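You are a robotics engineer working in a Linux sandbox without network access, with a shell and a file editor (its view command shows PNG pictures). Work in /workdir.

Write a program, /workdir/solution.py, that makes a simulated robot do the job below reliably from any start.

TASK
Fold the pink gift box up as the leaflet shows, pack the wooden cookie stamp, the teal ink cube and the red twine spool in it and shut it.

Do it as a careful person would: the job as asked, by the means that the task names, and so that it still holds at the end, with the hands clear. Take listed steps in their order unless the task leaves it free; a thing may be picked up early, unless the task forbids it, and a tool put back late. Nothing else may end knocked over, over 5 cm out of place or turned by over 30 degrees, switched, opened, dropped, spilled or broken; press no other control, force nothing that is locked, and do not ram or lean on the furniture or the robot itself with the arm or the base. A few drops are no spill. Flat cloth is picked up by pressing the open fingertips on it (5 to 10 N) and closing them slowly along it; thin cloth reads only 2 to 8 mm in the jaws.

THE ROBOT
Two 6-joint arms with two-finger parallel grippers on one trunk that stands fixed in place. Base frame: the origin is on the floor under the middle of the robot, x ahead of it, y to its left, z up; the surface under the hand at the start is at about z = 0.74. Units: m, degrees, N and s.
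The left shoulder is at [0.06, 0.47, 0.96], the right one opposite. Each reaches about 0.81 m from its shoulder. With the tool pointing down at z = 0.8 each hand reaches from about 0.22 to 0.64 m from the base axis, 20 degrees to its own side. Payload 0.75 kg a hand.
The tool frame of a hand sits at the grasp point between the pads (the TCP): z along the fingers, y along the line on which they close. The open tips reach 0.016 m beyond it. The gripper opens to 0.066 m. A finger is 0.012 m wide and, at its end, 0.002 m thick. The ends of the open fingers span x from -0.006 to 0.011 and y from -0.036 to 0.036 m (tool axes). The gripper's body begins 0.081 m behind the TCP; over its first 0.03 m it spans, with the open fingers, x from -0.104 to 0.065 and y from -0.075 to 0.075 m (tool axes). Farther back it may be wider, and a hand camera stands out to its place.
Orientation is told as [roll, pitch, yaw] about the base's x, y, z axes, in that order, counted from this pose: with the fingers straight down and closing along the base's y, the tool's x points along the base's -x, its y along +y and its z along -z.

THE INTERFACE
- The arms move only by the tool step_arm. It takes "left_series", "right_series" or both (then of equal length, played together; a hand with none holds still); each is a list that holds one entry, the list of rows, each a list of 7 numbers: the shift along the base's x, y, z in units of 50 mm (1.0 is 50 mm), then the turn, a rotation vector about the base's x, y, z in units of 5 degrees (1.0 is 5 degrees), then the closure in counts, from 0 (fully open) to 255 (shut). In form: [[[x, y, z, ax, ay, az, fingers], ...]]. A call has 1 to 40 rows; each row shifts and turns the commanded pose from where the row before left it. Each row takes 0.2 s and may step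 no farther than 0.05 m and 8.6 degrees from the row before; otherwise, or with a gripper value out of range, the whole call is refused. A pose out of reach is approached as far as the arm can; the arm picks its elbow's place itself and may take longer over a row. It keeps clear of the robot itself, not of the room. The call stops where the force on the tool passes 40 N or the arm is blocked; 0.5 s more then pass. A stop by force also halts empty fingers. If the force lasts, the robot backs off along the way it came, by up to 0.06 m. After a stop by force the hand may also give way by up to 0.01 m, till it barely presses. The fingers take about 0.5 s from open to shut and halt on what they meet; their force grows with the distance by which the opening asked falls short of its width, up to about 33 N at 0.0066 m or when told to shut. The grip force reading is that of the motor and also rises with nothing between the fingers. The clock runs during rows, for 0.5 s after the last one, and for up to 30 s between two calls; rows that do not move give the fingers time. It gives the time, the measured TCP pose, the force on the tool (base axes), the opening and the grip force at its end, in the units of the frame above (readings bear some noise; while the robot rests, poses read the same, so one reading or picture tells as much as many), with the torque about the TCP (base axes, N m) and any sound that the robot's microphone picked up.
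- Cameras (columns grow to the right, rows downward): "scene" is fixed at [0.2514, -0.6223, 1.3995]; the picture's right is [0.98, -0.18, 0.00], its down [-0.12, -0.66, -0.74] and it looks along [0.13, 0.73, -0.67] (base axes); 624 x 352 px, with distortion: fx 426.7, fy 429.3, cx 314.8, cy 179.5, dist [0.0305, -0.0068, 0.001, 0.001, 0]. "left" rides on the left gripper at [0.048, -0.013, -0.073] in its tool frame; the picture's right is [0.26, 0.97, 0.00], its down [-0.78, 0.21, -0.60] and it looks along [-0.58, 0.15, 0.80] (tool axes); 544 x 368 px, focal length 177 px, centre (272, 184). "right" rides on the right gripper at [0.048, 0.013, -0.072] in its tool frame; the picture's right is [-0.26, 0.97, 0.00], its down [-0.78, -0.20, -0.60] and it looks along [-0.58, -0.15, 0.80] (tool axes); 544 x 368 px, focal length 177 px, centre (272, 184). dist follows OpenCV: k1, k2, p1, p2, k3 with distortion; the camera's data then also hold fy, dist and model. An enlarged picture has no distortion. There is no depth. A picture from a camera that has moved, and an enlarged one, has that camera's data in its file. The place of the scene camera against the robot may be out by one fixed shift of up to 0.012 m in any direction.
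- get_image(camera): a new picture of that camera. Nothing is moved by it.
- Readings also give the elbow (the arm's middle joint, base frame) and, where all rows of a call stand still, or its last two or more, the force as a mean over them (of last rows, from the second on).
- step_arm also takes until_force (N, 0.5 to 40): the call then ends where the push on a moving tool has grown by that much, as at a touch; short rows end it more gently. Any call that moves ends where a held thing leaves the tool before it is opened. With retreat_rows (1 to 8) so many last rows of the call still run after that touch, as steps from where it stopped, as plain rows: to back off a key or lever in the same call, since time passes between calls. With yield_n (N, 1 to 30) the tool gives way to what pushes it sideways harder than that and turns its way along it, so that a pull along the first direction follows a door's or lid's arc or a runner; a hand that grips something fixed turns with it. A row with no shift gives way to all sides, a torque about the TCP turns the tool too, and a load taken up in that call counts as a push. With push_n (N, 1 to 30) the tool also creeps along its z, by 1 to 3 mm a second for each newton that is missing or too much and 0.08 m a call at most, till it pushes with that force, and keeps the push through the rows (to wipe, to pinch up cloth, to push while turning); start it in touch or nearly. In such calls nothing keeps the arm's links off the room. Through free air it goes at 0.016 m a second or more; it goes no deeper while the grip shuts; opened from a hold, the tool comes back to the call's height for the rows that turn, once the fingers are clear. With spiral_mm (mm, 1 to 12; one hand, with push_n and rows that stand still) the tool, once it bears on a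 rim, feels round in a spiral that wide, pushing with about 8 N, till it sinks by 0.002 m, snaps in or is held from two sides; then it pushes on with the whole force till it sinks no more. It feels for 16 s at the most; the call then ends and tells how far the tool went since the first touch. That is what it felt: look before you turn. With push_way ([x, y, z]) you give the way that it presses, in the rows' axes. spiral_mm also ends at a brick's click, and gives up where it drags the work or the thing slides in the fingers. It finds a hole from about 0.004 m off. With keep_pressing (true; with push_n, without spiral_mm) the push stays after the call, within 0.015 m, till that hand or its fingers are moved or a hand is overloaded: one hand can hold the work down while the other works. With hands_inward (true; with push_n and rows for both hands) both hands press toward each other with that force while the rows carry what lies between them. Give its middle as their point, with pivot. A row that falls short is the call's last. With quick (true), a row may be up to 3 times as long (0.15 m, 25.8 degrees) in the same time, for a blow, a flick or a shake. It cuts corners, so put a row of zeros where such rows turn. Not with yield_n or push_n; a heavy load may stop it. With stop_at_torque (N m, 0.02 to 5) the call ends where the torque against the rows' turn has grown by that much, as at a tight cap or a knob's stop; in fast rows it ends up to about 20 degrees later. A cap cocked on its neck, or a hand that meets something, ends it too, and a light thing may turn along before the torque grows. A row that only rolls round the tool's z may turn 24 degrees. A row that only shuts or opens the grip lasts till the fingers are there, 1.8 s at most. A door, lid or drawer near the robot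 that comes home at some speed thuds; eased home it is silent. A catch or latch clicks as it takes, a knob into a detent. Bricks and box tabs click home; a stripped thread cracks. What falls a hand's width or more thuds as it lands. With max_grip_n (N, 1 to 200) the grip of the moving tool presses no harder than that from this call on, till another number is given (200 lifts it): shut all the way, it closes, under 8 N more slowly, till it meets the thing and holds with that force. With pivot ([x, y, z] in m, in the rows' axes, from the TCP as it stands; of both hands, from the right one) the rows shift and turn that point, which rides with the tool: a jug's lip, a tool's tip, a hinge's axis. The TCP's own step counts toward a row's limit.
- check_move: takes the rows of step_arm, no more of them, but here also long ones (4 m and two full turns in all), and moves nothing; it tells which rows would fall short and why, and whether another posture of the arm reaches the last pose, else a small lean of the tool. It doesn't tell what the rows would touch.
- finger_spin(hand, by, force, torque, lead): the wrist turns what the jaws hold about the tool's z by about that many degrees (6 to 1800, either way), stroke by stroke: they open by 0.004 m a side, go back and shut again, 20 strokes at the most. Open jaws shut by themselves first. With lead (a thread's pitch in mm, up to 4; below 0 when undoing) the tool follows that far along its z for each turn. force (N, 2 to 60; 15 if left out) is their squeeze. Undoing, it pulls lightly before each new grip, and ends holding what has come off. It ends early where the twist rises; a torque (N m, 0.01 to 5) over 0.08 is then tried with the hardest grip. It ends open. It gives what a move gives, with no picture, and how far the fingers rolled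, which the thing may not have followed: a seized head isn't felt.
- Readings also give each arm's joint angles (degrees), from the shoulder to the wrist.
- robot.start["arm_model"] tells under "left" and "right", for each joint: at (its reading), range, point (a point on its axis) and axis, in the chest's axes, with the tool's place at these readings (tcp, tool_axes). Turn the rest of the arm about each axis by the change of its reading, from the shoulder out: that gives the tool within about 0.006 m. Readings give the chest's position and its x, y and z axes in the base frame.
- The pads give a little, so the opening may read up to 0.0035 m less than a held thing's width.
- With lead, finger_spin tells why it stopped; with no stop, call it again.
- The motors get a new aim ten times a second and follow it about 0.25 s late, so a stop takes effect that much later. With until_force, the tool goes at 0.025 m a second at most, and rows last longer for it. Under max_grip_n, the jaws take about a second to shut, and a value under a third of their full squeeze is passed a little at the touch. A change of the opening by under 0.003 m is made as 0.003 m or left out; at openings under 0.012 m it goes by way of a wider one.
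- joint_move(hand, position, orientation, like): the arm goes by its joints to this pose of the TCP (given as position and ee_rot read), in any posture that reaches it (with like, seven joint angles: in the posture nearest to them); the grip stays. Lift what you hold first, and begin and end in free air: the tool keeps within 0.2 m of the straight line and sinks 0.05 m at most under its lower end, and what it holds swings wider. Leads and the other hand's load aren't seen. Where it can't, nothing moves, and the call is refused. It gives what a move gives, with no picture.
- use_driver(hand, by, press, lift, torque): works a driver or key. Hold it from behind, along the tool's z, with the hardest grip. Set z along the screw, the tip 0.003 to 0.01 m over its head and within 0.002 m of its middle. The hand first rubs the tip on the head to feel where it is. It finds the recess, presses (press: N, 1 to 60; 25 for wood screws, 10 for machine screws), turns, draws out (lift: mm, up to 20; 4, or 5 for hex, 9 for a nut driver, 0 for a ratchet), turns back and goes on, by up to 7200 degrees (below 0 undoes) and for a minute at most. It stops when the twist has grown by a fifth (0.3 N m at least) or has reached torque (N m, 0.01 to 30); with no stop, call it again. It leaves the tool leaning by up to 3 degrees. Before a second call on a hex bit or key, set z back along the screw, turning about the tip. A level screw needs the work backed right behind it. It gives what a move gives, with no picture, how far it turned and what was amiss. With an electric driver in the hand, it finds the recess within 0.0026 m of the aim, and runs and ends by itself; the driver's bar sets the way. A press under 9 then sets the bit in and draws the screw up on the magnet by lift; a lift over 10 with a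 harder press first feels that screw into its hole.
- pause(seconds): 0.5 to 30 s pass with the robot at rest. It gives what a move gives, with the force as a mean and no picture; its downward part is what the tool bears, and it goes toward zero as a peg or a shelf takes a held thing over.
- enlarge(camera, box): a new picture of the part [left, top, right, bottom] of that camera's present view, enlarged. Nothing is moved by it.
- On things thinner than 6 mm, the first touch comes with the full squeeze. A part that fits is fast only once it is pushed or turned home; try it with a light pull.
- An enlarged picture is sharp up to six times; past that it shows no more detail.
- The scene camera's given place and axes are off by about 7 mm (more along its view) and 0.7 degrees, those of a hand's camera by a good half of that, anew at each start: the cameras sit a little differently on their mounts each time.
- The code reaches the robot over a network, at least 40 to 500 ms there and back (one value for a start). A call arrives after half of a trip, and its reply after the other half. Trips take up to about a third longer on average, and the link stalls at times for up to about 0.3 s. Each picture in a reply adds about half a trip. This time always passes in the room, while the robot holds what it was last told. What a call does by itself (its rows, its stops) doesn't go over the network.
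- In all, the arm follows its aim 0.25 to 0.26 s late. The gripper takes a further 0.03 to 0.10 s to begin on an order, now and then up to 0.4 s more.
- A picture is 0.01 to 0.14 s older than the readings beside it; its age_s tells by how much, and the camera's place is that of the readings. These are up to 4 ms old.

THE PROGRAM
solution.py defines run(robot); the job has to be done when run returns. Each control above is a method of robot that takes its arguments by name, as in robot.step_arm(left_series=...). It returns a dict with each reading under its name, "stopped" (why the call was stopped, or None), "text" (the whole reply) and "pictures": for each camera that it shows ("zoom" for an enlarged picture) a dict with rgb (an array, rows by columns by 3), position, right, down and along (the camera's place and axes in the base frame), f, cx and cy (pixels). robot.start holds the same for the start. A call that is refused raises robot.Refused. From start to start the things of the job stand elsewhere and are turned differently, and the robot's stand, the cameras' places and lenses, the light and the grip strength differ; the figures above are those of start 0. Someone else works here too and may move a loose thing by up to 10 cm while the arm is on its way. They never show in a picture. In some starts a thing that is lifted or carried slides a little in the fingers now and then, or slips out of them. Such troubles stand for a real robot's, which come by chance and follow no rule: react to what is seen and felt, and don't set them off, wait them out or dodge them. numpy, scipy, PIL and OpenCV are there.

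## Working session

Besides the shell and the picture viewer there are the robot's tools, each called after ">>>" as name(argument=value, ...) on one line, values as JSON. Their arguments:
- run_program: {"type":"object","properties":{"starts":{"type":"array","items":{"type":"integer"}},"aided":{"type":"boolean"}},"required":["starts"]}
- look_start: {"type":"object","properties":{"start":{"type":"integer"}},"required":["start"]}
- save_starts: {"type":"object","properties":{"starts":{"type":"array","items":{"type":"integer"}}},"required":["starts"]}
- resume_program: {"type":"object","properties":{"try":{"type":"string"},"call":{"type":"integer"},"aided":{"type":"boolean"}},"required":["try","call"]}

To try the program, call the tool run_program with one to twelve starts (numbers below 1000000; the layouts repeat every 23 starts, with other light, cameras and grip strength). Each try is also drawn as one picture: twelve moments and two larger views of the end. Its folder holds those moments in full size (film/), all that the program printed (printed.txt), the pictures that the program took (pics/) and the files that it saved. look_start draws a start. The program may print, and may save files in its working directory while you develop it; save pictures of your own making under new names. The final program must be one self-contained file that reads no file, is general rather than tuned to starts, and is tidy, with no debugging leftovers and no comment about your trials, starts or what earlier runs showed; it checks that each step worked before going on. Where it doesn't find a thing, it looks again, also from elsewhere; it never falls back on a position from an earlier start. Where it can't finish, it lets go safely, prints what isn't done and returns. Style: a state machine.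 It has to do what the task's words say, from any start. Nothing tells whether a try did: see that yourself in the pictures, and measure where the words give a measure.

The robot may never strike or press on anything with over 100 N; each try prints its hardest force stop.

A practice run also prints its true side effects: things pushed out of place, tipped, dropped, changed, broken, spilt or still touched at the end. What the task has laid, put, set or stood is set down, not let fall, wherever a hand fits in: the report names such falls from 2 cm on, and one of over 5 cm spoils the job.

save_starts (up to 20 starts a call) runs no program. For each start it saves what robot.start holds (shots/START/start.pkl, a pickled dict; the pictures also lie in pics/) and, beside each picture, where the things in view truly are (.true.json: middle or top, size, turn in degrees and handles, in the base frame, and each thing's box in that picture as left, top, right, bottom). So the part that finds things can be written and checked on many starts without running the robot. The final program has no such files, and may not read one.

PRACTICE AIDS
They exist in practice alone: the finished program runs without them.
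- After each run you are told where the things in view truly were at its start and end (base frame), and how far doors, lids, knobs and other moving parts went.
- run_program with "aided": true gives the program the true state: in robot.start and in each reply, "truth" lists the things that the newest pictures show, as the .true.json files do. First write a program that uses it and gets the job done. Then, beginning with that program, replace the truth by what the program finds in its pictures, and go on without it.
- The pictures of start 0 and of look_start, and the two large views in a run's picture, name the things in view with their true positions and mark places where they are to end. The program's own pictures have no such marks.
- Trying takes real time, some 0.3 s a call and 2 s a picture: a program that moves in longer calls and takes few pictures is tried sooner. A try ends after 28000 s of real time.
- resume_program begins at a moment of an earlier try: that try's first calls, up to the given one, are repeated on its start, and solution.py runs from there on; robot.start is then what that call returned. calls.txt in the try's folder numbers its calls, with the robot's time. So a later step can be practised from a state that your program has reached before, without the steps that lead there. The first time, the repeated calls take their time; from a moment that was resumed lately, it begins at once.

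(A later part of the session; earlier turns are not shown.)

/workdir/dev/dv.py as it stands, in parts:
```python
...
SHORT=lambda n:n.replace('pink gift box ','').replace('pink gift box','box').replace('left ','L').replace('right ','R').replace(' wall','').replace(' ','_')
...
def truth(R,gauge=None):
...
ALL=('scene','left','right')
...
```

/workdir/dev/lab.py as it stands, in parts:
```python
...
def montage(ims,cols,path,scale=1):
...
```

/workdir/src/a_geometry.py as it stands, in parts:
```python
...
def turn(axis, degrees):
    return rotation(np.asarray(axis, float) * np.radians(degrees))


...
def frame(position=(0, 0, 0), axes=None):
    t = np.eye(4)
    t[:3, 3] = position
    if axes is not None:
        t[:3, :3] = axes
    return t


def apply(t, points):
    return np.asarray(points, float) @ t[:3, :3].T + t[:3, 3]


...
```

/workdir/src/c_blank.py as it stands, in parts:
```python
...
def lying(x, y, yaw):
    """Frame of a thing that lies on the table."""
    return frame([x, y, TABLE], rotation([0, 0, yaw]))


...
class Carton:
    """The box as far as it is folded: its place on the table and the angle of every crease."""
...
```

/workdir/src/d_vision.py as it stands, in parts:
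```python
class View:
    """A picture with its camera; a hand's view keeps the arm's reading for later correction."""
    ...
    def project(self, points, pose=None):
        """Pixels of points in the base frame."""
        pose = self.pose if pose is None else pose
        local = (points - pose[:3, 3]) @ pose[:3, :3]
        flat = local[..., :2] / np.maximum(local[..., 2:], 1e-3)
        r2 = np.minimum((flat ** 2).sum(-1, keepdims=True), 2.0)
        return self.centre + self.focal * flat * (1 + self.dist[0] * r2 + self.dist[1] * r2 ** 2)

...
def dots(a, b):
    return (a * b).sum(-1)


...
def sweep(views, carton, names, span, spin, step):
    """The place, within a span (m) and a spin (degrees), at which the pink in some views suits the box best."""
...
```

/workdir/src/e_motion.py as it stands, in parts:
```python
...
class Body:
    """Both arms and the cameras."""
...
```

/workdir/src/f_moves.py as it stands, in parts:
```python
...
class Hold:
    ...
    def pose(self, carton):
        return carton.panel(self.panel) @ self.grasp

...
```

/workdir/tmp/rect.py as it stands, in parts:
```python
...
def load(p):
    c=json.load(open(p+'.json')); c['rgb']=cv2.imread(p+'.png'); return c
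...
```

```bash
cd /workdir && cat dev/dv.py dev/vt.py dev/dry.py; ls tmp/*.py
```

```text
"""Development harness: loads the source parts, logs calls."""
import glob, pickle, sys, os
for _f in sorted(glob.glob('/workdir/src/[a-x]_*.py')): exec(compile(open(_f).read(),_f,'exec'))
from lab import montage
np.set_printoptions(precision=2,suppress=True,linewidth=200)
SHORT=lambda n:n.replace('pink gift box ','').replace('pink gift box','box').replace('left ','L').replace('right ','R').replace(' wall','').replace(' ','_')
class Logged:
    def __init__(s,robot): s.r=robot; s.start=robot.start; s.Refused=robot.Refused; s.log=[('start',{},robot.start)]; s.T={}; s.n=0; s.note(robot.start)
    def note(s,r):
        s.seen={SHORT(t['name']):t for t in r.get('truth',[])}; s.T.update(s.seen)
    def __getattr__(s,name):
        def f(**kw):
            r=getattr(s.r,name)(**kw); s.log.append((name,kw,r)); s.n+=1; s.note(r)
            if r.get('stopped'): print('  [%d]'%s.n,r['stopped'].split(';')[0].replace('stopped in ','')[:90])
            if 'out of reach' in r.get('text',''): print('  [%d] REACH'%s.n,r['text'].split('out of reach')[1].split('(')[1].split('\n')[0][:80])
            for k in r:
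                if 'sound' in k or 'hear' in k or 'mic' in k: print('  [%d] SOUND'%s.n,k,r[k])
            return r
        return f
    def angles(s): return ' '.join('%s=%.1f'%(n,t['now']) for n,t in s.seen.items() if 'now' in t and abs(t['now'])>.25)+(' | box %s yaw %.0f tilt %s'%(s.seen['box']['centre'],s.seen['box']['yaw']+90,s.seen['box']['tilt']) if 'box' in s.seen else '')
    def save(s): pickle.dump(s.log,open('log.pkl','wb'))
def zoom_at(B,sc,P,size):
    v=View(sc); (u,w_),d=v.project(np.array(P,float)); w=size*v.focal[0]/d/2; h=w*352/624
    u=np.clip(u,w,624-w); w_=np.clip(w_,h,352-h)
    return B.call('enlarge',camera='scene',box=[float(x) for x in(u-w,w_-h,u+w,w_+h)])['pictures']['zoom']
def pics(run,sel=None):
    log=pickle.load(open(run+'/log.pkl','rb'))
    return [p['rgb'] for l in log[1:] for k,p in l[2].get('pictures',{}).items() if sel is None or k in sel]
def lastrun(): return sorted(glob.glob('/workdir/runs/*'))[-1]
os.makedirs('/workdir/ckpt',exist_ok=True)
def checkpoint(name,R,B,**extra):
    pickle.dump((B.arms,extra,R.n,R.T),open('/workdir/ckpt/%s.pkl'%name,'wb')); print('CKPT',name,os.path.basename(os.getcwd()),R.n)
def tray_block(t): return (lying(*t['centre'][:2],np.radians(t['yaw'])),np.array([.05,.125,.024]))
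def restore(name,robot):
    R=Logged(robot); arms,extra,R.n,T=pickle.load(open('/workdir/ckpt/%s.pkl'%name,'rb')); R.T={**T,**R.T}
    B=Body.__new__(Body); B.clicks=0; B.robot=R; B.arms=arms; B.left,B.right=arms['left'],arms['right']
    for a in arms.values():
        a.chain.upright=a.chain.links(np.zeros(6))
        if not hasattr(a,'astray'): a.astray=True
        if not hasattr(a,'strain'): a.strain=np.zeros(6); a.push=np.zeros(3)
    B.blocks=[tray_block(R.T['narrow_kit_tray'])] if 'narrow_kit_tray' in R.T else []
    return R,B,extra
def hand(box,p,az,tilt,roll=0):
    """tip at p (mm, box frame, z from table); body leans toward azimuth az by tilt; roll 0: closing line in the lean plane."""
    return box@frame(np.array(p,float)*MM,turn(Z,az)@turn(Y,tilt)@turn(Z,roll-90)@DOWN)
def finger(T,gap,which=1):
    """pose such that the finger at tool y=which*gap/2 has its inner tip edge at T."""
    return T@frame([0,-which*gap/2,0])
def rel(box,arm): return apply(inverse(box),arm.pose[:3,3])*1e3
def cal_quick(R,B):
    b=R.T['box']; place=np.array([*b['centre'][:2],np.radians(b['yaw']+90)]); box=lying(*place); views=[]
    B.move(B.left,[frame([.33,.35,.95],DOWN)],.2)
    for arm,sg in((B.right,-1),(B.left,1)):
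        E=[]
        for (x,y,z,yaw,tx,ty) in [(0,60,180,-45,0,0),(0,90,130,-90,10,0),(30,100,110,-20,-30,0),(60,120,150,-120,-20,10),(-10,60,100,30,-20,0),(50,150,90,-70,-45,0),(0,80,120,10,0,-25),(80,60,140,-60,-15,25)]:
            if sg<0: y+=20; tx-=12
            T=box@frame(np.array([x,sg*y,z])*MM,turn(X,sg*tx)@turn(Y,ty)@turn(Z,sg*yaw)@DOWN)
            try: B.move(arm,[T],.15)
            except Trouble as e: continue
            B.call('pause',seconds=.5); views.append(B.look(arm.side)); E.append((arm.pose-arm.target)[:3,3])
        arm.command[:3,3]+=np.mean(E,0); print('err',np.mean(E,0)*1e3,np.std(E,0)*1e3)
        B.move(arm,[frame([.35,sg*.3,.95],DOWN)],.2)
    place,med,used=calibrate([B.left,B.right],views,place); print(place*[1e3,1e3,57.3],med,len(used))
    return place
def true_box(R,place0,b0):
    b=R.T['box']; 
    if 'Lfront_ear' in R.seen and 0: pass
    return lying(place0[0]+b['centre'][0]-b0['centre'][0],place0[1]+b['centre'][1]-b0['centre'][1],place0[2]+np.radians(b['yaw']-b0['yaw']))
CENTRES={'front':(-90.3,0),'back':(90.6,0),'lid':(179.3,0),'tuck':(265.5,0),'base':(0,0)}
for _s,_k in(('left',1),('right',-1)):
    for _n,_c in {'front ear':(-89.1,116.2),'back ear':(89.1,116.2),'outer':(0,124.9),'top':(0,159.8),'inner':(0,194.1),'wing':(180,106)}.items(): CENTRES[_s+' '+_n]=(_c[0],_k*_c[1])
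def tname(n): return {'tuck':'tuck_flap','base':'box'}.get(n) or n.replace('left ','L').replace('right ','R').replace('wing','lid_wing').replace('top','wall_top').replace(' ','_')
def truth(R,gauge=None):
    ang={n:R.T[tname(n)]['now'] for n in PANELS if n!='base' and tname(n) in R.T}
    b=R.seen.get('box',R.T['box']); c=Carton([0,0,0],ang); names=[n for n in PANELS if tname(n) in R.seen and all(p is None or tname(p) in R.seen for p in chain_of(n))]
    if len(names)<3: x=np.r_[b['centre'][:2],np.radians(b['yaw']+90)]
    else:
        A=np.array([apply(c.panel(n),np.r_[CENTRES[n],0]*MM)[:2] for n in names]); W=np.array([R.seen[tname(n)]['centre'][:2] for n in names])
        a,w=A-A.mean(0),W-W.mean(0); yaw=np.arctan2((a[:,0]*w[:,1]-a[:,1]*w[:,0]).sum(),(a*w).sum())
        x=np.r_[W.mean(0)-rotation([0,0,yaw])[:2,:2]@A.mean(0),yaw]
    if gauge is not None:
        x=np.r_[apply(gauge,[x[0],x[1],0])[:2],x[2]+np.arctan2(gauge[1,0],gauge[0,0])]
    return Carton(x,ang)
def chain_of(n):
    p=PANELS[n][0]
    return [] if p in(None,'base') else [p]+chain_of(p)
def gauge_of(R,place): return lying(*place)@inverse(truth(R).base)
def brief(R):
    c=truth(R); b=R.seen.get('box',{})
    return ' '.join('%s=%.0f'%(n,t['now']) for n,t in R.seen.items() if 'now' in t and abs(t['now'])>1.5)+' |%.0f %.0f %.1f'%tuple(c.place*[1e3,1e3,57.3])+(' tilt%d'%b['tilt'] if b.get('tilt') else '')
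ABBR={'front':'F','back':'B','lid':'lid','tuck':'tuck'}
for _s in('left','right'):
    for _n,_a in{'front ear':'fe','back ear':'be','outer':'o','top':'t','inner':'i','wing':'w'}.items(): ABBR[_s+' '+_n]=_s[0].upper()+_a
class Eye:
    """see(tag): pictures from some cameras, prints the merged truth, gives the true carton"""
    def __init__(s,R,B,G): s.R,s.B,s.G=R,B,G; s.last={}
    def __call__(s,tag='',cams=('scene',),full=False):
        seen={}
        for c in cams: s.B.look(c); seen.update(s.R.seen)
        ex=getattr(s,'expect',None)
        if ex:
            for n,a in ex.angles.items():
                if n!='base' and tname(n) not in seen and tname(n) in s.R.T: s.R.T[tname(n)]=dict(s.R.T[tname(n)],now=a)
        s.expect=None; s.R.seen=seen; c=truth(s.R,s.G); b=seen.get('box',{}); out=[]
        for n,a in c.angles.items():
            if n in ABBR and tname(n) in seen and (full and abs(a)>1.5 or abs(a-s.last.get(n,0))>1.5): out.append('%s=%.0f'%(ABBR[n],a)); s.last[n]=a
        print('[%d]'%s.R.n,tag,' '.join(out),'|%.0f %.0f %.1f'%tuple(c.place*[1e3,1e3,57.3]),'tilt%d'%b['tilt'] if b.get('tilt') else '')
        return c
ALL=('scene','left','right')
import copy
_body_call=Body.call
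def _snap_call(self,name,**kw):
    r=_body_call(self,name,**kw); R=self.robot
    if isinstance(R,Logged): R.__dict__.setdefault('states',{})[R.n]=pickle.dumps((self.arms,R.T))
    return r
Body.call=_snap_call
def _save(s):
    pickle.dump(s.log,open('log.pkl','wb')); pickle.dump((s.__dict__.get('states',{}),s.__dict__.get('E',{})),open('states.pkl','wb'))
Logged.save=_save
def resume(run,n,robot):
    """state after call n of a run; R.E = extras dict that is saved with every run"""
    states,E=pickle.load(open(glob.glob('/workdir/runs/%03d_*'%run)[0]+'/states.pkl','rb')); arms,T=pickle.loads(states[n])
    pickle.dump((arms,E,n,T),open('/workdir/ckpt/_tmp.pkl','wb')); R,B,E=restore('_tmp',robot); R.E=E
    return R,B,E

_choose=Body.choose
def why(B,arm,course,carton,touched=()):
    """posture cost and the tightest places of a course"""
    cost,P=arm.chain.postures([s.pose for s in course]); o=B.other(arm)
    C=np.array([arm_balls(arm,q,s.gap) for q,s in zip(P,course)]); rooms={}
    for n in PANELS if carton else ():
        if n not in touched:
            b,h=carton.beside(n,C); rooms[n]=np.hypot(np.maximum(b,0),h)-CARD/2
    rooms['other']=(cdist(C.reshape(-1,3),arm_balls(o,o.aim,o.gap))-ARM_RADII).min(1).reshape(len(P),-1)-.012
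    rooms['table']=np.where(ARM_RADII>.01,C[...,2]-TABLE,1)
    A=np.array([arm_balls(arm,q-arm.offset,OPEN_GAP) for q in P]); rooms['stand']=np.maximum(A[...,0]-STAND[0],A[...,2]-STAND[1])-GUARD
    for k,(p,h) in enumerate(B.blocks): rooms['block%d'%k]=(np.abs(apply(inverse(p),C))-h).max(-1)
    def part(j): return 'fing%d'%-(HAND_BALLS[j,2]*1e3) if j<36 else 'rail' if j<46 else 'd405' if j<54 else 'cam' if j<56 else 'body' if j<59 else 'arm'
    out=[]
    for n,r in rooms.items():
        r=r-ARM_RADII; i,j=np.unravel_index(r.argmin(),r.shape); out.append((r.min(),'%s/%s@%d:%.0f'%(n,part(j),i,r.min()*1e3)))
    d=[np.linalg.norm(np.subtract(*arm.chain.links(x)[1][[4,1]])) for x in P]
    slack=np.degrees(np.minimum(P-arm.chain.limits[:,0],arm.chain.limits[:,1]-P)).min()
    return 'post %.2f (d%.2f pitch%.0f slack%.0f) '%(cost,max(d),np.degrees(np.abs(P[:,4])).min(),slack)+' '.join(t for r,t in sorted(out)[:3] if r<.012)
def _loud_choose(self,arm,courses,carton,touched=(),still=None):
    r=_choose(self,arm,courses,carton,touched,still)
    if self.cost>.6 and isinstance(self.robot,Logged): print('  cost %.1f'%self.cost,arm.side,list(touched)[:1],why(self,arm,r[0],carton,touched))
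    return r
Body.choose=_loud_choose
def trace_steps(R,B,G,arm,stances,names,ref,speed=.04):
    """one call per stance; prints angles, box place, tip in the ref frame (mm), lag and force"""
    for k,st in enumerate(stances):
        B.go({arm:[st]},speed); c=truth(R,G); I=inverse(ref)
        print(k,' '.join('%s=%.0f'%(ABBR[n],R.seen[tname(n)]['now']) for n in names if tname(n) in R.seen),'|%.0f %.0f %.0f'%tuple(c.place*[1e3,1e3,57.3]),
              'tip',np.round(apply(I,arm.pose[:3,3])*1e3).astype(int),'lag',np.round(I[:3,:3]@(arm.pose-arm.target)[:3,3]*1e3).astype(int),'F',np.round(I[:3,:3]@arm.force).astype(int),'g%.0f'%(arm.gap*1e3))

def real(robot): return type(robot).__name__!='Fake'
"""Vision test helpers: views and true cartons from the logs."""
import sys; sys.path.insert(0,'/workdir/dev')
from dv import *
class RR:
    def __init__(s): s.T={}; s.seen={}
def samples(run):
    """groups of consecutive pictures: (call, views by camera, true carton, names seen)"""
    d=glob.glob('/workdir/runs/%03d_*'%run)[0]; S,E=pickle.load(open(d+'/states.pkl','rb')); log=pickle.load(open(d+'/log.pkl','rb')); n0=min(S)-1
    out=[]; cur=None
    for n in sorted(S):
        name,kw,r=log[n-n0]
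        if name in('get_image','enlarge'):
            arms,T=pickle.loads(S[n]); cam=kw['camera']
            if cur is None: cur=dict(views=[],seen={})
            cur['views'].append((cam,View(r['pictures'][cam if name=='get_image' else 'zoom'],arms.get(cam)))); cur['seen'].update({SHORT(t['name']):t for t in r.get('truth',[])}); cur['T']=T; cur['n']=n
        elif cur: out.append(cur); cur=None
    if cur: out.append(cur)
    for c in out:
        R=RR(); R.T={**c['T'],**c['seen']}; R.seen=c['seen']; c['car']=truth(R,E.get('G')) if 'box' in R.T else None
    return out
def draw(view,car,scale=2,names=PANELS):
    im=cv2.resize((255*(view.rgb/255)**.75).astype(np.uint8),None,fx=scale,fy=scale,interpolation=cv2.INTER_CUBIC); r=Rims(view,car,names=names)
    for p,s in zip(r.pixels,r.support(2)): cv2.circle(im,tuple(np.round((p+.5)*scale-.5).astype(int).tolist()),1,(0,160,0) if s>.6 else (0,0,255),-1)
    return im
def diff(c,t,seen=None,tol=2):
    e=(c.place-t.place)*[1e3,1e3,57.3]; e[2]=(e[2]+180)%360-180
    return '%.1f %.1f %.1f '%tuple(e)+' '.join('%s%.0f:%+.0f'%(ABBR[n],t.angles[n],c.angles[n]-t.angles[n]) for n in ABBR if abs(c.angles[n]-t.angles[n])>tol and (seen is None or tname(n) in seen))
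"""Dry run of solution.py against a kinematic stand-in (perfect tracking, no physics), to catch crashes and reach errors."""
import sys,pickle,copy,time; sys.path.insert(0,'/workdir/dev')
import dv,os
from dv import *
os.chdir('/workdir/tmp')
class Fake:
    class Refused(Exception): pass
    start=pickle.load(open('/workdir/shots/16/start.pkl','rb'))
    def __getattr__(s,name):
        def f(**kw):
            for k in('left_series','right_series'):
                if k in kw:
                    r=np.array(kw[k][0]); assert len(r)<=40
                    a,b=np.linalg.norm(r[:,:3],axis=1).max(),np.linalg.norm(r[:,3:6],axis=1).max()*5
                    if a>1 or b>8.6: print('!! ROW TOO LONG',a,b)
                    s.rows+=len(r)
            c=kw.get('camera','scene')
            return {'left_gripper_force':0,'right_gripper_force':0,'text':'','stopped':None,'pictures':{c:s.start['pictures'][c],'zoom':s.start['pictures'][c]}}
        return f
    rows=0
_call=Body.call
def call(self,name,**kw):
    r=_call(self,name,**kw)
    for a in self.arms.values():
        a.q=a.aim-a.offset; a.gap=min(.066,max(.003,.066*(1-a.grip/255))) if not (kw.get("max_grip_n",99)<10 or getattr(a,"soft",0) and a.grip==255 and "max_grip_n" not in kw) else .062
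        if 'max_grip_n' in kw: a.soft=kw['max_grip_n']<10
    return r
Body.call=call
def _see(s,tag='',*a,**k):
    c=truth(s.R,s.G); c=getattr(s,'expect',None) or c
    return c
Eye.__call__=_see; Logged.save=lambda s:None
dv.checkpoint=lambda *a,**k:None
import runpy; t=time.time(); F=Fake(); runpy.run_path('/workdir/solution.py')['run'](F); print('dry ok %.1fs rows %d'%(time.time()-t,F.rows))
tmp/c_blank_old.py
tmp/d_vision_old.py
tmp/g1.py
tmp/g2.py
tmp/g3.py
tmp/g4.py
tmp/g5.py
tmp/g6.py
tmp/g7.py
tmp/g8.py
tmp/g9.py
tmp/lay.py
tmp/lay2.py
tmp/lay3.py
tmp/main6.py
tmp/main7.py
tmp/rect.py
tmp/rect2.py
tmp/st2.py
tmp/st_front.py
tmp/t.py
tmp/t1.py
tmp/t2.py
tmp/t3.py
tmp/t4.py
tmp/t5.py
tmp/t6.py
tmp/t7.py
tmp/t8.py
tmp/t9.py
tmp/v1.py
```

```bash
cd /workdir && cat tmp/main6.py; echo -------; cat tmp/main7.py; echo ------; cat solution.py; echo -----; cat tmp/v1.py; ls runs | tail -30
```

```text
import sys; sys.path.insert(0,'/workdir/dev')
from dv import *
def run(robot):
    R,B,E=resume(39,105,robot); see=Eye(R,B,E['G']); D=np.array([1,1,np.pi/180])
    try:
        L,Rt=B.left,B.right; F=(.368,.245,-32)*D
        see.expect=truth(R,E['G']).bent({'back':75}); car=see('start',('scene','left'))
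        hold_down(B,car,'right')
        for k in range(2):
            print(pinch_up(B,car,'front',62.7,-15,22)); see.expect=car.bent({'front':12}); car=see('pinch',('scene','left'))
        hook_front_wall(B,car,170); see.expect=car.bent({'front':88,'left front ear':-30,'right front ear':-30}); car=see('front',ALL)
        if car.angles['front']<70: return
        B.move(Rt,[raised(Rt.target,.06)])
        hold=grip_lid(B,car,'right'); see.expect=car.bent({'back':90}); car=see(('lid',Rt.gap),ALL)
        for end in('back','front'):
            push_ear(B,L,car,'left',end); see.expect=car.bent({f'left {end} ear':85}); car=see('ear',ALL)
        curl_side(B,hold,car,'left'); see.expect=car.bent({'left outer':50,'left top':23}); car=see('curled',ALL)
        roll_side(B,car,'left'); see(('shut',L.gap),ALL)
        B.call('pause',seconds=2); B.squeeze(L,.04,4); see('open',ALL)
    finally: R.save()
-------
import sys; sys.path.insert(0,'/workdir/dev')
from dv import *
def run(robot):
    R,B,E=resume(50,383,robot); see=Eye(R,B,E['G']); D=np.array([1,1,np.pi/180])
    try:
        L,Rt=B.left,B.right; N=['lid','tuck','left wing','right wing']
        car=see('start',('scene',)); Rt.command=raised(Rt.command,.014)
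        B.press(Rt,0*Z); B.squeeze(Rt,.03,3); B.move(Rt,[raised(Rt.target,.044)]); B.settle(Rt); B.squeeze(Rt,0,6); B.press(Rt,-10*Z)
        bend_tuck(B,car); see.expect=car.bent({'tuck':60}); car=see('tuck',ALL)
        if car.angles['tuck']<40: return
        c=flatten_wing(B,L,car,'right'); B.press(L,-16*Z); see.expect=car.bent({'right wing':172}); car=see(('flat',L.gap),ALL)
        Hold(B,Rt,car,'lid').let_go(.1); see.expect=car.bent({'left wing':12}); car=see('free',ALL)
        d=flatten_wing(B,Rt,car,'left'); B.press(Rt,-8*Z); see.expect=car.bent({'left wing':172}); see(('flat',Rt.gap),ALL)
        B.go({L:c.release+c.leave},.06); see.expect=car.bent({'right wing':104}); car=see('wings',ALL)
        e=B.travel(L,shut_courses(car),car,['lid','tuck'],6); print(B.cost)
        B.go({L:e.near},.08); B.settle(L)
        print(B.follow(L,e.push[1:],.04,1.5)[:3,3]*1e3); B.squeeze(L,0,6,max_grip_n=10); see(('gripped',L.gap),ALL)
        if L.gap<.02 and real(robot): return
        B.press(Rt,0*Z); B.go({Rt:d.release+d.leave},.06); see.expect=car.bent({'left wing':104,'tuck':115}); car=see('R off',ALL)
        trace_steps(R,B,E['G'],L,e.swing[::2]+e.press,N,car.base); B.press(L,-10*Z); B.call('pause',seconds=6); see('pressed',ALL)
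        B.go({L:e.leave},.05); see('left',ALL); B.park(L,car); B.park(Rt,car); B.call('pause',seconds=10); see('parked',ALL,True)
    finally: R.save()
------
import sys; sys.path.insert(0,'/workdir/dev')
from dv import *
def run(robot):
    R,B,E=resume(64,174,robot); see=Eye(R,B,E['G']); D=np.array([1,1,np.pi/180])
    try:
        L,Rt=B.left,B.right; F=(.368,.245,-32)*D; G=(.352,.245,-62)*D
        see.expect=Carton(G,{'back':71,'lid':3,'front':63}); car=see('back',ALL,True); hold=Hold(B,Rt,car.bent({'back':73,'lid':0}),'lid')
        N=['front','back','left front ear']; ref=car.crease('front')
        course=approach(B,L,over_courses(car),car,FRONT_PANELS)
        see('near',('left',)); trace_steps(R,B,E['G'],L,course.push[:2],N,ref); see('touch',('left',)); trace_steps(R,B,E['G'],L,course.push[2:],N,ref)
        for st in course.force:
            trace_steps(R,B,E['G'],L,[st],N,ref,.02); B.call('pause',seconds=2); print('   ',R.seen.get('front',{}).get('now'),np.linalg.norm(L.force))
            if np.linalg.norm(L.force)>28: break
        B.call('pause',seconds=5); see('top',ALL)
        B.go({L:course.back+course.leave},.06); see.expect=car.bent({'front':88,'left front ear':-30,'right front ear':-30}); car=see('front',ALL,True)
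        if car.angles['front']<80: return
        B.park(L,car); pull_upright(hold,car); see.expect=car.bent({'back':90}); car=see('upright',ALL)
        hold.shift(car.place,F,12); see.expect=Carton(F,car.angles); car=see('shifted',ALL)
    finally: R.save()
-----
import sys; sys.path.insert(0,'/workdir/dev')
from vt import *
print(len(RIM_POINTS)); ims=[]
for run,idx in((65,(0,4,6)),(50,(0,2,-1)),(57,(0,-1))):
    G=samples(run)
    for i in idx:
        g=G[i]; v=dict(g['views']).get('left') or g['views'][0][1]; t=time.time(); a=agreement([v],g['car']); print(run,g['n'],a,'%.3f'%(time.time()-t)); ims.append(draw(v,g['car']))
montage(ims,3,'/workdir/tmp/a.png',.6)
036_start16
037_start16
038_start16
039_start16
040_start16
041_start16
042_start16
043_start16
044_start16
045_start16
046_start16
047_start16
048_start16
049_start16
050_start16
051_start16
052_start16
053_start16
054_start16
055_start16
056_start16
057_start16
058_start16
059_start16
060_start16
061_start16
062_start16
063_start16
064_start16
065_start16
```

```bash
cd /workdir && cat > tmp/p1.py <<'E'
import sys; sys.path.insert(0,'/workdir/dev')
from dv import *
import json
class F: start=pickle.load(open('/workdir/shots/16/start.pkl','rb'))
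B=Body(F)
for a in (B.left,B.right): print(a.chain.upright[1].round(3).tolist(), np.degrees(a.chain.limits).round().tolist())
for s in range(20):
    T={}
    for f in glob.glob('shots/%d/pics/*.true.json'%s):
        d=json.load(open(f)); d=d if isinstance(d,list) else d.get('things',d)
        for t in d: T[t['name']]=t
    if s==0: print([ (n,t) for n,t in T.items() if 'box' not in n])
    print(s,' '.join('%s(%.0f %.0f %.0f)'%(n.split()[-1],t['centre'][0]*1e3,t['centre'][1]*1e3,t['yaw']) for n,t in T.items() if 'pink gift box ' not in n))
E
python3 tmp/p1.py
```

```text
[[0.06, 0.47, 0.912], [0.06, 0.47, 0.96], [0.119, 0.47, 1.26], [0.119, 0.47, 1.46], [0.12, 0.47, 1.56], [0.119, 0.47, 1.665]] [[-175.0, 175.0], [-104.0, 70.0], [2.0, 178.0], [-175.0, 175.0], [-105.0, 126.0], [-175.0, 175.0]]
[[0.06, -0.47, 0.912], [0.06, -0.47, 0.96], [0.12, -0.47, 1.26], [0.12, -0.47, 1.46], [0.12, -0.47, 1.56], [0.12, -0.47, 1.665]] [[-175.0, 175.0], [-104.0, 70.0], [2.0, 178.0], [-175.0, 175.0], [-105.0, 126.0], [-175.0, 175.0]]
[('wooden cookie stamp', {'name': 'wooden cookie stamp', 'centre': [0.461, -0.267, 0.753], 'size': [0.04, 0.04, 0.019], 'yaw': 33.0, 'tilt': 0, 'foot_top_z': [0.744, 0.763], 'box': [0, 89, 46, 120]}), ('teal ink cube', {'name': 'teal ink cube', 'centre': [0.42, -0.204, 0.753], 'size': [0.034, 0.034, 0.018], 'yaw': 33.0, 'tilt': 0, 'foot_top_z': [0.744, 0.762], 'box': [35, 78, 75, 105]}), ('red twine spool', {'name': 'red twine spool', 'centre': [0.378, -0.142, 0.753], 'size': [0.038, 0.038, 0.019], 'yaw': 33.0, 'tilt': 0, 'foot_top_z': [0.744, 0.763], 'box': [72, 63, 108, 91]}), ('narrow kit tray', {'name': 'narrow kit tray', 'centre': [0.42, -0.204, 0.745], 'size': [0.1, 0.25, 0.01], 'yaw': 33.0, 'tilt': 0, 'foot_top_z': [0.74, 0.75], 'box': [0, 30, 139,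 128]})]
0 box(318 237 -115) stamp(461 -267 33) cube(420 -204 33) spool(378 -142 33) tray(420 -204 33)
1 box(297 128 -98) stamp(381 -301 43) cube(329 -246 43) spool(278 -192 43) tray(329 -246 43)
2 box(321 235 -66) stamp(287 -69 -177) cube(290 -143 -177) spool(293 -218 -177)
3 box(380 262 -89) stamp(455 -78 164) cube(434 -150 164) spool(413 -222 164) tray(434 -150 164)
4 box(305 45 -90) stamp(425 -234 170) cube(413 -308 170) spool(400 -382 170)
5 box(431 269 -88) stamp(358 -82 -109) cube(429 -106 -109) spool(500 -130 -109) tray(429 -106 -109)
6 box(390 233 -65) stamp(623 -140 97) cube(548 -149 97) spool(474 -158 97)
7 box(352 222 -101) stamp(494 -67 164) cube(473 -139 164) spool(452 -211 164) tray(473 -139 164)
8 box(331 -7 -65) stamp(293 -263 -124) cube(356 -305 -124) spool(418 -346 -124)
9 box(387 175 -71) stamp(571 -324 14) cube(553 -251 14) spool(534 -178 14) tray(553 -251 14)
10 box(348 214 -71) stamp(472 -227 97) cube(398 -236 97) spool(323 -245 97) tray(398 -236 97)
11 box(273 188 -60) stamp(409 -237 -63) cube(476 -203 -63) spool(543 -169 -63) tray(476 -203 -63)
12 box(322 173 -59) stamp(501 -156 132) cube(446 -207 132) spool(390 -257 132) tray(446 -207 132)
13 box(370 134 -61) stamp(403 -183 -64) cube(471 -150 -64) spool(538 -118 -64)
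14 box(318 168 -100) stamp(483 -255 5) cube(477 -180 5) spool(471 -105 5) tray(477 -180 5)
15 box(334 184 -103) stamp(543 -126 92) cube(468 -129 92) spool(393 -131 92) tray(468 -129 92)
16 box(382 183 -91) stamp(462 -180 105) cube(389 -199 105) spool(317 -219 105) tray(389 -199 105)
17 box(363 222 -112) stamp(566 -43 -151) cube(602 -109 -151) spool(638 -175 -151)
18 box(351 95 -51) stamp(299 -249 -143) cube(343 -310 -143) spool(388 -370 -143) tray(343 -310 -143)
19 box(345 252 -66) stamp(499 -162 89) cube(424 -161 89) spool(349 -160 89) tray(424 -161 89)
```

```bash
cd /workdir
cat > tmp/p2.py <<'E'
import sys; sys.path.insert(0,'/workdir/dev')
from dv import *
ims=[]
for s in (1,2,4,10,16,18):
    S=pickle.load(open('/workdir/shots/%d/start.pkl'%s,'rb')); ims.append(S['pictures']['right']['rgb'])
montage(ims,3,'/workdir/tmp/a.png',1)
E
python3 tmp/p2.py; grep -n "def montage" -A12 dev/lab.py
```

```text
77:def montage(ims,cols,path,scale=1):
78-    h=max(i.shape[0] for i in ims);w=max(i.shape[1] for i in ims); rows=-(-len(ims)//cols)
79-    o=np.zeros((rows*h,cols*w,3),np.uint8)
80-    for k,i in enumerate(ims):
81-        o[k//cols*h:k//cols*h+i.shape[0],k%cols*w:k%cols*w+i.shape[1]]=i[...,::-1]
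82-        cv2.putText(o,str(k),(k%cols*w+4,k//cols*h+22),0,.7,(0,255,255),2)
83-    if scale!=1: o=cv2.resize(o,None,fx=scale,fy=scale,interpolation=cv2.INTER_AREA)
84-    cv2.imwrite(path,o)
```

View /workdir/tmp/a.png

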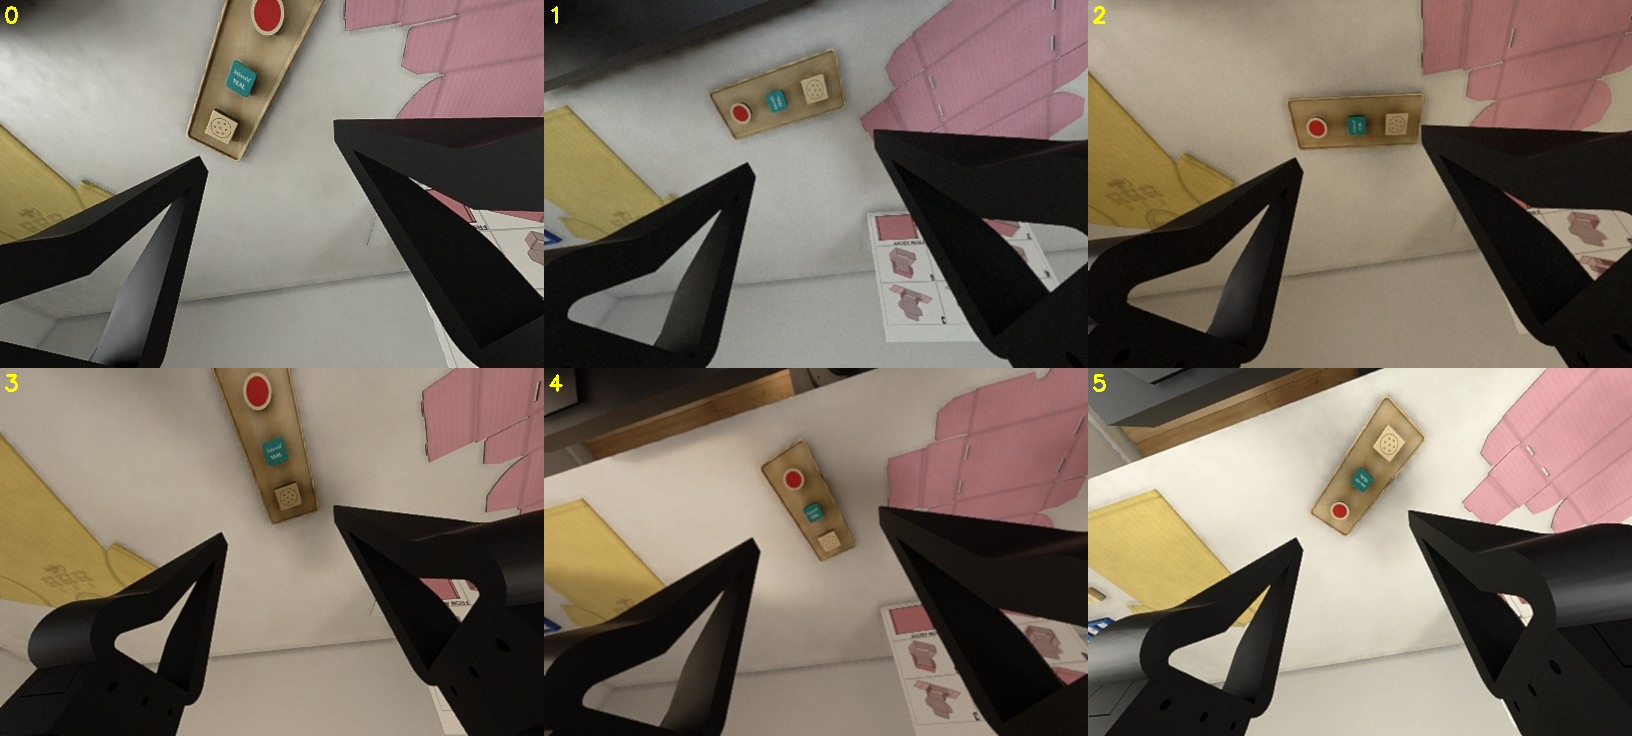

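```bash
cd /workdir && cat > tmp/p3.py <<'E'
import sys; sys.path.insert(0,'/workdir/dev')
from dv import *
import json
def truths(s):
    T={}
    for f in glob.glob('/workdir/shots/%d/pics/*.true.json'%s):
        d=json.load(open(f)); d=d if isinstance(d,list) else d.get('things',d)
        for t in d: T[t['name']]=t
    return T
if __name__=='__main__':
  ims=[]
  for s in (0,1,3,4,5,7,10,12,14,16,18,19):
    S=pickle.load(open('/workdir/shots/%d/start.pkl'%s,'rb')); v=View(S['pictures']['right']); t=truths(s)['teal ink cube']
    u,w=np.meshgrid(np.arange(-150,150),np.arange(-70,70)); P=apply(lying(*t['centre'][:2],np.radians(t['yaw'])),np.stack([w*MM,u*MM,u*0+.023],-1))
    px=v.project(P).astype(np.float32); ims.append(cv2.remap(S['pictures']['right']['rgb'],px[...,0],px[...,1],cv2.INTER_CUBIC))
  montage(ims,3,'/workdir/tmp/a.png',1.7)
E
python3 tmp/p3.py
```

```text
(no output)
```

View /workdir/tmp/a.png

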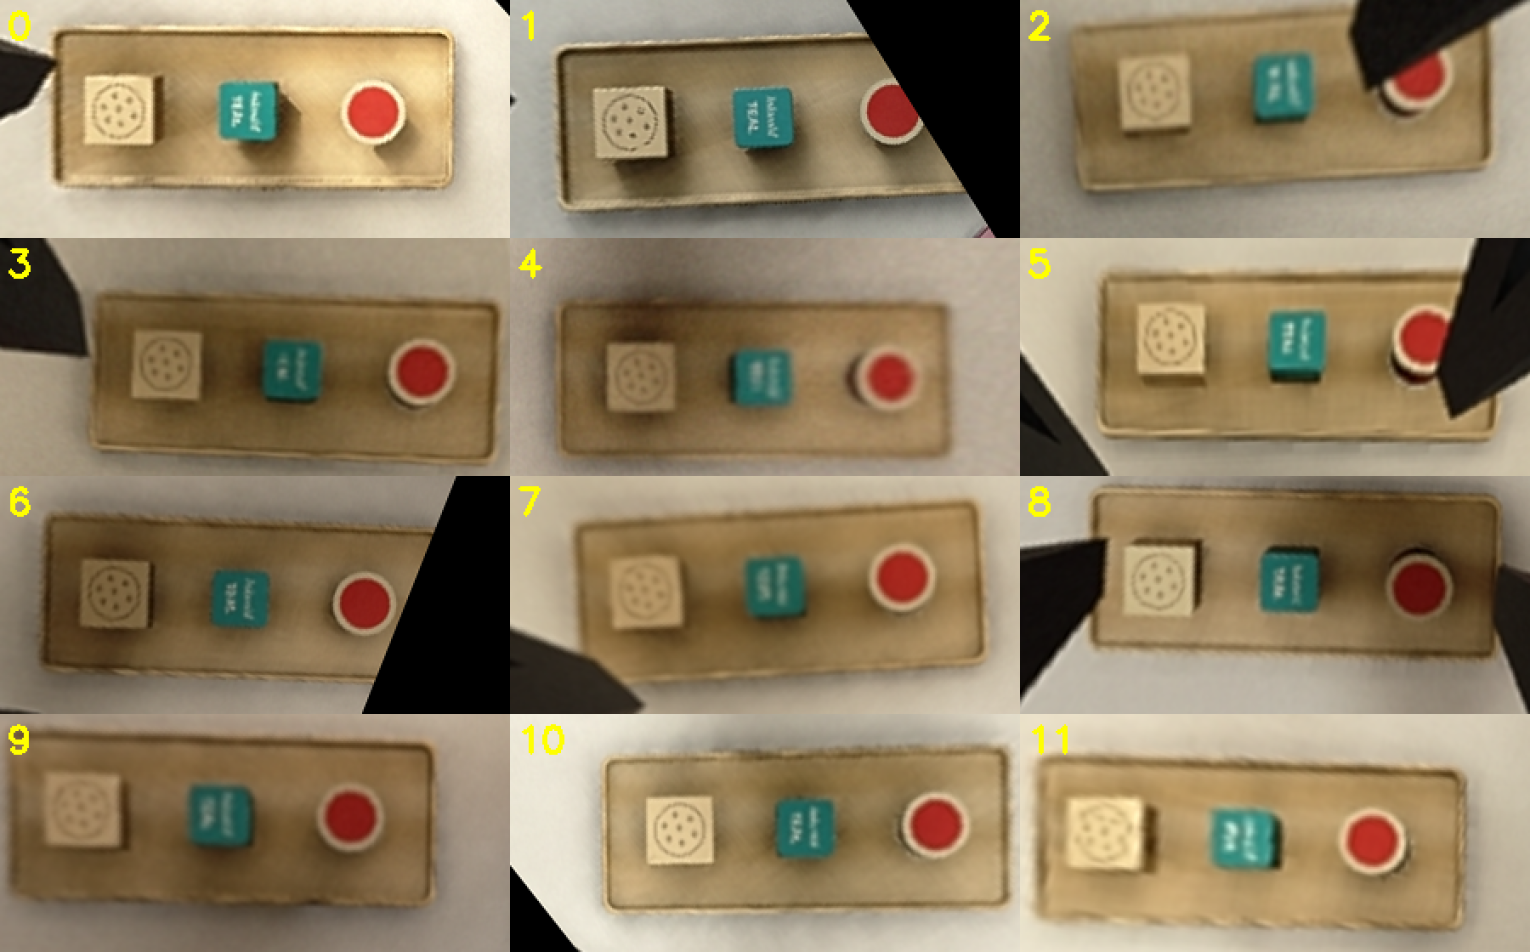

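```bash
cd /workdir && cat > src/d_witems.py <<'E'


class Item(NamedTuple):
    """A thing to pack: the side of its square top, the hue of that top, and its place and lean in the box."""
    name: str
    size: int
    hue: tuple
    spot: tuple
    lean: float


ITEMS = (Item("teal ink cube", 34, (0.13, 0.43), (27, 29), 22),
         Item("red twine spool", 28, (0.66, 0.17), (27, -28), 22),
         Item("wooden cookie stamp", 40, (0.365, 0.335), (-20, 0), 4))
ITEM_HEIGHT = 0.019


def top_view(view, place, span):
    """The view's colours in the level plane of a frame, one pixel a millimetre, and where they are known."""
    steps = np.arange(-span, span + 1) * MM
    points = apply(place, np.stack([*np.meshgrid(steps, steps), 0 * np.add.outer(steps, steps)], -1))
    pixels = view.project(points).astype(np.float32)
    known = cv2.remap(1 - view.blind, pixels, None, cv2.INTER_NEAREST) * (dots(points - view.pose[:3, 3], view.pose[:3, 2]) > 0.02)
    return cv2.remap(view.colour, pixels, None, cv2.INTER_LINEAR) + 0.02, known.astype(np.float32)


def shifted(image, right, down):
    return np.roll(image, (-int(round(down)), -int(round(right))), (0, 1))


def likeness(item, colour, known):
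    """For each pixel of a top view, how well the item's top fits there with its sides along the rows and columns."""
    shares, half = colour[..., :2] / colour.sum(-1, keepdims=True), item.size // 2
    if "wooden" not in item.name:
        tint = np.clip(1.6 - np.linalg.norm(shares - item.hue, axis=-1) / 0.12, 0, 1).astype(np.float32) * known
        tint *= np.clip(colour.sum(-1) / 0.8, 0, 1)
        inner, outer = (cv2.blur(tint, (side, side)) for side in (item.size + 1, item.size + 9))
        return 3 * inner - 2.7 * outer * (1 + 8 / item.size) ** 2 + 1.7 * inner
    wood = cv2.blur((np.linalg.norm(shares - item.hue, axis=-1) < 0.04) * known, (item.size - 6,) * 2)
    shade = np.log(colour) * known[..., None]
    trusted = cv2.erode(known, np.ones((7, 7)))
    sides = 1.0
    for right, down in ((1, 0), (0, 1)):
        step = (shifted(shade, 2 * right, 2 * down) - shifted(shade, -2 * right, -2 * down)) * trusted[..., None]
        step = cv2.blur(step, (1 + (item.size - 6) * down, 1 + (item.size - 6) * right))
        step = np.minimum(np.linalg.norm(step, axis=-1) / 0.3, 1)
        sides = sides * shifted(step, half * right, half * down) * shifted(step, -half * right, -half * down)
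    light, sectors = shade.mean(-1), []
    for angle in np.radians(np.arange(0, 360, 22.5)):
        inside, ring, outside = (shifted(light, r * np.cos(angle), r * np.sin(angle)) for r in (12.5, 15.5, 18.5))
        sectors.append(np.clip((np.minimum(inside, outside) - ring) / 0.04, -0.5, 1))
    return wood ** 2 * (0.6 * np.sqrt(sides) + 0.6 * np.maximum(np.mean(sectors, 0), 0))


def spot_item(view, item, centre, span):
    """How well, and at which place, an item is best seen within a span (mm) about a point at the height of its top."""
    def best(centre, span, yaws):
        options = []
        for yaw in yaws:
            place, border = frame(centre, turn(Z, yaw)), item.size // 2 + 6
            fit = likeness(item, *top_view(view, place, span + border))[border:-border, border:-border]
            row, column = np.unravel_index(cv2.GaussianBlur(fit, (0, 0), 1).argmax(), fit.shape)
            options.append((fit[row, column], place @ frame([(column - span) * MM, (row - span) * MM, 0])))
        return max(options, key=lambda option: option[0])

    place = best(centre, span, range(0, 90, 15))[1]
    return best(place[:3, 3], 6, range(0, 90, 3))
E
cat > tmp/p4.py <<'E'
import sys; sys.path.insert(0,'/workdir/dev'); sys.path.insert(0,'/workdir/tmp')
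from dv import *
from p3 import truths
for s in range(20):
    S=pickle.load(open('/workdir/shots/%d/start.pkl'%s,'rb')); v=View(S['pictures']['right']); T=truths(s); out=[]; t0=time.time()
    for it in ITEMS:
        sc,P=spot_item(v,it,np.array([.45,-.2,.763]),260); t=T[it.name]
        e=(P[:2,3]-t['centre'][:2])*1e3; dy=(np.degrees(np.arctan2(P[1,0],P[0,0]))-t['yaw']+45)%90-45
        out.append('%.2f (%4.0f %4.0f %3.0f)'%(sc,*e,dy))
    print(s,' '.join(out),'%.1fs'%(time.time()-t0))
E
python3 tmp/p4.py
```

```text
0 0.53 (  -1  -12  12) 1.31 (   0   -7 -21) 1.10 (  -1   -8   9) 1.3s
1 0.19 (  -1  -15  26) 1.48 (  -3   -3  32) 1.20 (   4   -2  -4) 1.2s
2 0.80 (  -7  -11 -24) 1.25 (  -8   -8 -21) 1.12 (  -6   -5   3) 1.2s
3 0.94 (  19  -11  -2) 0.54 (  20  -17   7) 0.85 (  15   -8   1) 1.2s
4 0.00 (-229 -158  10) 1.30 ( -12  -21 -41) 0.99 (  -7  -22  10) 1.3s
5 0.60 (   6  -14   4) 0.85 (  -6  -11   7) 0.86 (  -2  -11  -2) 1.2s
6 0.58 ( -31  -14  23) 1.24 ( -29  -14 -37) 0.60 ( -42  -18  -7) 1.3s
7 0.75 (  17  -19  -8) 0.95 (   9  -14  -8) 0.99 (   7  -15  -2) 1.4s
8 0.47 ( -24   -2  25) 1.26 ( -18   -7 -41) 1.17 ( -19  -10   4) 1.4s
9 1.31 ( -20   -3   1) 0.92 ( -14   -5 -35) 0.57 ( -17   -4   1) 1.3s
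10 0.00 (-214 -230  -7) 1.40 (  11    6  -4) 0.15 (   8    0  -7) 1.3s
11 0.81 (  36    9   3) 1.18 (  42   16 -36) 0.94 (  34    7  -3) 1.3s
12 0.34 (  17  -15  33) 1.26 (   4  -11 -18) 0.80 (  -1   -5   9) 1.3s
13 0.73 (  -4   -1  -2) 0.90 (  -3    1 -14) 0.60 (   1   -2  -8) 1.3s
14 0.35 (  -2   -5  -5) 1.32 (  -6    9 -32) 1.03 (  -8    6   1) 1.4s
15 0.78 (  32  -17 -38) 1.49 (  22  -20 -20) 1.00 (  31  -14  -2) 1.3s
16 0.39 (  27   -9 -12) 1.34 (  21   -4 -27) 0.70 (  30   -7   0) 1.3s
17 0.00 (-418 -357 -29) 0.00 (-454 -291 -29) 0.11 (  19 -216  34) 1.4s
18 0.02 (  38  -27 -25) 1.25 (  19  -17  35) 1.15 (  15  -19   5) 1.4s
19 0.60 (  25    3 -14) 1.18 (  19    4 -14) 0.63 (  27   -1  -5) 1.4s
```

```bash
cd /workdir && cat > tmp/p5.py <<'E'
import sys; sys.path.insert(0,'/workdir/dev'); sys.path.insert(0,'/workdir/tmp')
from dv import *
from p3 import truths
for s in range(20):
    S=pickle.load(open('/workdir/shots/%d/start.pkl'%s,'rb')); V={c:View(S['pictures'][c]) for c in ALL}; T=truths(s); t0=time.time()
    R=type('R',(),{})(); R.T=R.seen={SHORT(n):t for n,t in T.items()}; tr=truth(R); out=[]
    for cams in(('scene',),ALL):
        vs=[V[c] for c in cams]; c=Carton((.38,.12,0)); c=sweep(vs,c,PANELS,.3,180,.03); c=sweep(vs,c,PANELS,.05,12,.01)
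        e=(c.place-tr.place)*[1e3,1e3,57.3]; e[2]=(e[2]+180)%360-180; out.append('%5.0f %5.0f %5.0f'%tuple(e))
    print(s,' | '.join(out),'%.1fs'%(time.time()-t0))
E
python3 tmp/p5.py
```

```text
0    12   -17    -2 |     2   -17     1 2.2s
1     3     2    -1 |     3    -8     2 1.8s
2   -11    -5     0 |   -11    -5     0 1.8s
3   -10    -2    -1 |   -10    -2    -1 1.9s
4   -35    -5     0 |    -5   -35     0 1.8s
5    19    11     1 |    19    11     1 1.7s
6    -0     7    -1 |    -0     7    -1 1.7s
7    -2     8    -1 |    28     8    -1 2.0s
8    19    -3    -1 |     9    17     2 1.8s
9    -7     5    -1 |    -7     5    -1 1.8s
10     2     6    -1 |     2     6    -1 1.8s
11    27   -38     6 |     7    12    -0 1.7s
12    -2    27     2 |    18     7     5 1.7s
13   -10    -4    -2 |     0   -24     4 1.7s
14    -8    -8     1 |    -8     2    -2 1.6s
15     6    -4     1 |     6    -4     1 1.5s
16    18     7     1 |    18     7     1 1.7s
17     7    18     1 |     7    18     1 1.2s
18    19    -5     0 |    -1     5    -3 1.6s
19    15   -22    -0 |    15    -2    -3 1.9s
```

```bash
cd /workdir && cat > tmp/p6.py <<'E'
import sys; sys.path.insert(0,'/workdir/dev'); sys.path.insert(0,'/workdir/tmp')
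from dv import *
from p3 import truths
np.set_printoptions(precision=3)
for s in range(20):
    if s==17: continue
    S=pickle.load(open('/workdir/shots/%d/start.pkl'%s,'rb')); v=View(S['pictures']['right']); T=truths(s); out=[]
    sc,P=spot_item(v,ITEMS[1],np.array([.45,-.2,.763]),260); e=P[:3,3]-[*T[ITEMS[1].name]['centre'][:2],.763]
    for n,o,sp in [(it.name,0,9) for it in ITEMS]+[(ITEMS[0].name,.037,6)]:
        t=T[n]; c,k=top_view(v,frame(np.r_[t['centre'][:2],.763]+e,turn(Z,t['yaw']))@frame([0,-o,0]),sp); c=np.median(c.reshape(-1,3),0)
        out.append('%.3f %.3f %.2f k%.1f'%(*(c/c.sum())[:2],c.mean(),k.mean()))
    print(s,' | '.join(out),v.white)
E
python3 tmp/p6.py
```

```text
0 0.217 0.387 0.73 k0.3 | 0.611 0.206 0.57 k1.0 | 0.369 0.345 0.97 k1.0 | 0.405 0.347 0.61 k1.0 [218. 208. 185.]
1 0.204 0.393 0.69 k0.2 | 0.651 0.180 0.48 k1.0 | 0.374 0.342 1.00 k1.0 | 0.381 0.344 0.79 k1.0 [164. 162. 153.]
2 0.217 0.388 0.70 k0.7 | 0.668 0.171 0.45 k1.0 | 0.379 0.343 0.92 k1.0 | 0.401 0.349 0.60 k1.0 [155. 155. 150.]
3 0.206 0.392 0.65 k0.9 | 0.630 0.194 0.49 k0.7 | 0.378 0.344 0.90 k1.0 | 0.398 0.347 0.64 k1.0 [182. 173. 154.]
4 0.190 0.405 0.54 k0.0 | 0.676 0.173 0.46 k1.0 | 0.383 0.348 0.78 k1.0 | 0.442 0.356 0.41 k1.0 [157. 143. 122.]
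5 0.222 0.385 0.65 k0.5 | 0.636 0.192 0.49 k1.0 | 0.388 0.347 0.71 k1.0 | 0.420 0.355 0.49 k1.0 [176. 162. 145.]
6 0.196 0.401 0.62 k0.7 | 0.688 0.167 0.45 k1.0 | 0.381 0.343 0.89 k1.0 | 0.497 0.342 0.31 k1.0 [136. 125. 111.]
7 0.209 0.392 0.69 k0.6 | 0.651 0.185 0.46 k0.9 | 0.376 0.345 0.92 k1.0 | 0.390 0.347 0.72 k1.0 [201. 189. 165.]
8 0.218 0.388 0.55 k0.3 | 0.710 0.160 0.29 k1.0 | 0.368 0.344 0.90 k1.0 | 0.389 0.341 0.66 k1.0 [196. 186. 164.]
9 0.228 0.383 0.70 k1.0 | 0.661 0.184 0.45 k1.0 | 0.380 0.345 0.91 k1.0 | 0.411 0.351 0.57 k1.0 [181. 167. 149.]
10 0.205 0.396 0.52 k0.0 | 0.678 0.169 0.41 k1.0 | 0.404 0.350 0.57 k1.0 | 0.424 0.354 0.45 k1.0 [170. 158. 140.]
11 0.213 0.388 0.66 k0.7 | 0.637 0.188 0.47 k1.0 | 0.371 0.343 0.98 k1.0 | 0.391 0.343 0.69 k1.0 [196. 189. 179.]
12 0.226 0.388 0.51 k0.4 | 0.662 0.181 0.42 k1.0 | 0.389 0.343 0.75 k1.0 | 0.405 0.348 0.54 k1.0 [203. 190. 164.]
13 0.231 0.382 0.66 k0.6 | 0.662 0.187 0.43 k1.0 | 0.389 0.348 0.76 k1.0 | 0.420 0.358 0.57 k1.0 [164. 148. 123.]
14 0.209 0.396 0.56 k0.3 | 0.738 0.140 0.25 k1.0 | 0.365 0.346 1.02 k1.0 | 0.399 0.345 0.72 k1.0 [178. 169. 153.]
15 0.192 0.400 0.63 k0.3 | 0.682 0.166 0.38 k1.0 | 0.375 0.344 0.94 k1.0 | 0.386 0.346 0.71 k1.0 [184. 174. 159.]
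16 0.218 0.392 0.57 k0.1 | 0.696 0.163 0.40 k1.0 | 0.384 0.344 0.87 k1.0 | 0.406 0.349 0.62 k1.0 [159. 145. 131.]
18 0.214 0.394 0.49 k0.0 | 0.660 0.178 0.40 k1.0 | 0.374 0.343 0.90 k1.0 | 0.393 0.345 0.59 k1.0 [218. 211. 193.]
19 0.228 0.382 0.71 k0.4 | 0.650 0.188 0.44 k1.0 | 0.371 0.346 0.95 k1.0 | 0.395 0.344 0.69 k1.0 [224. 214. 190.]
```

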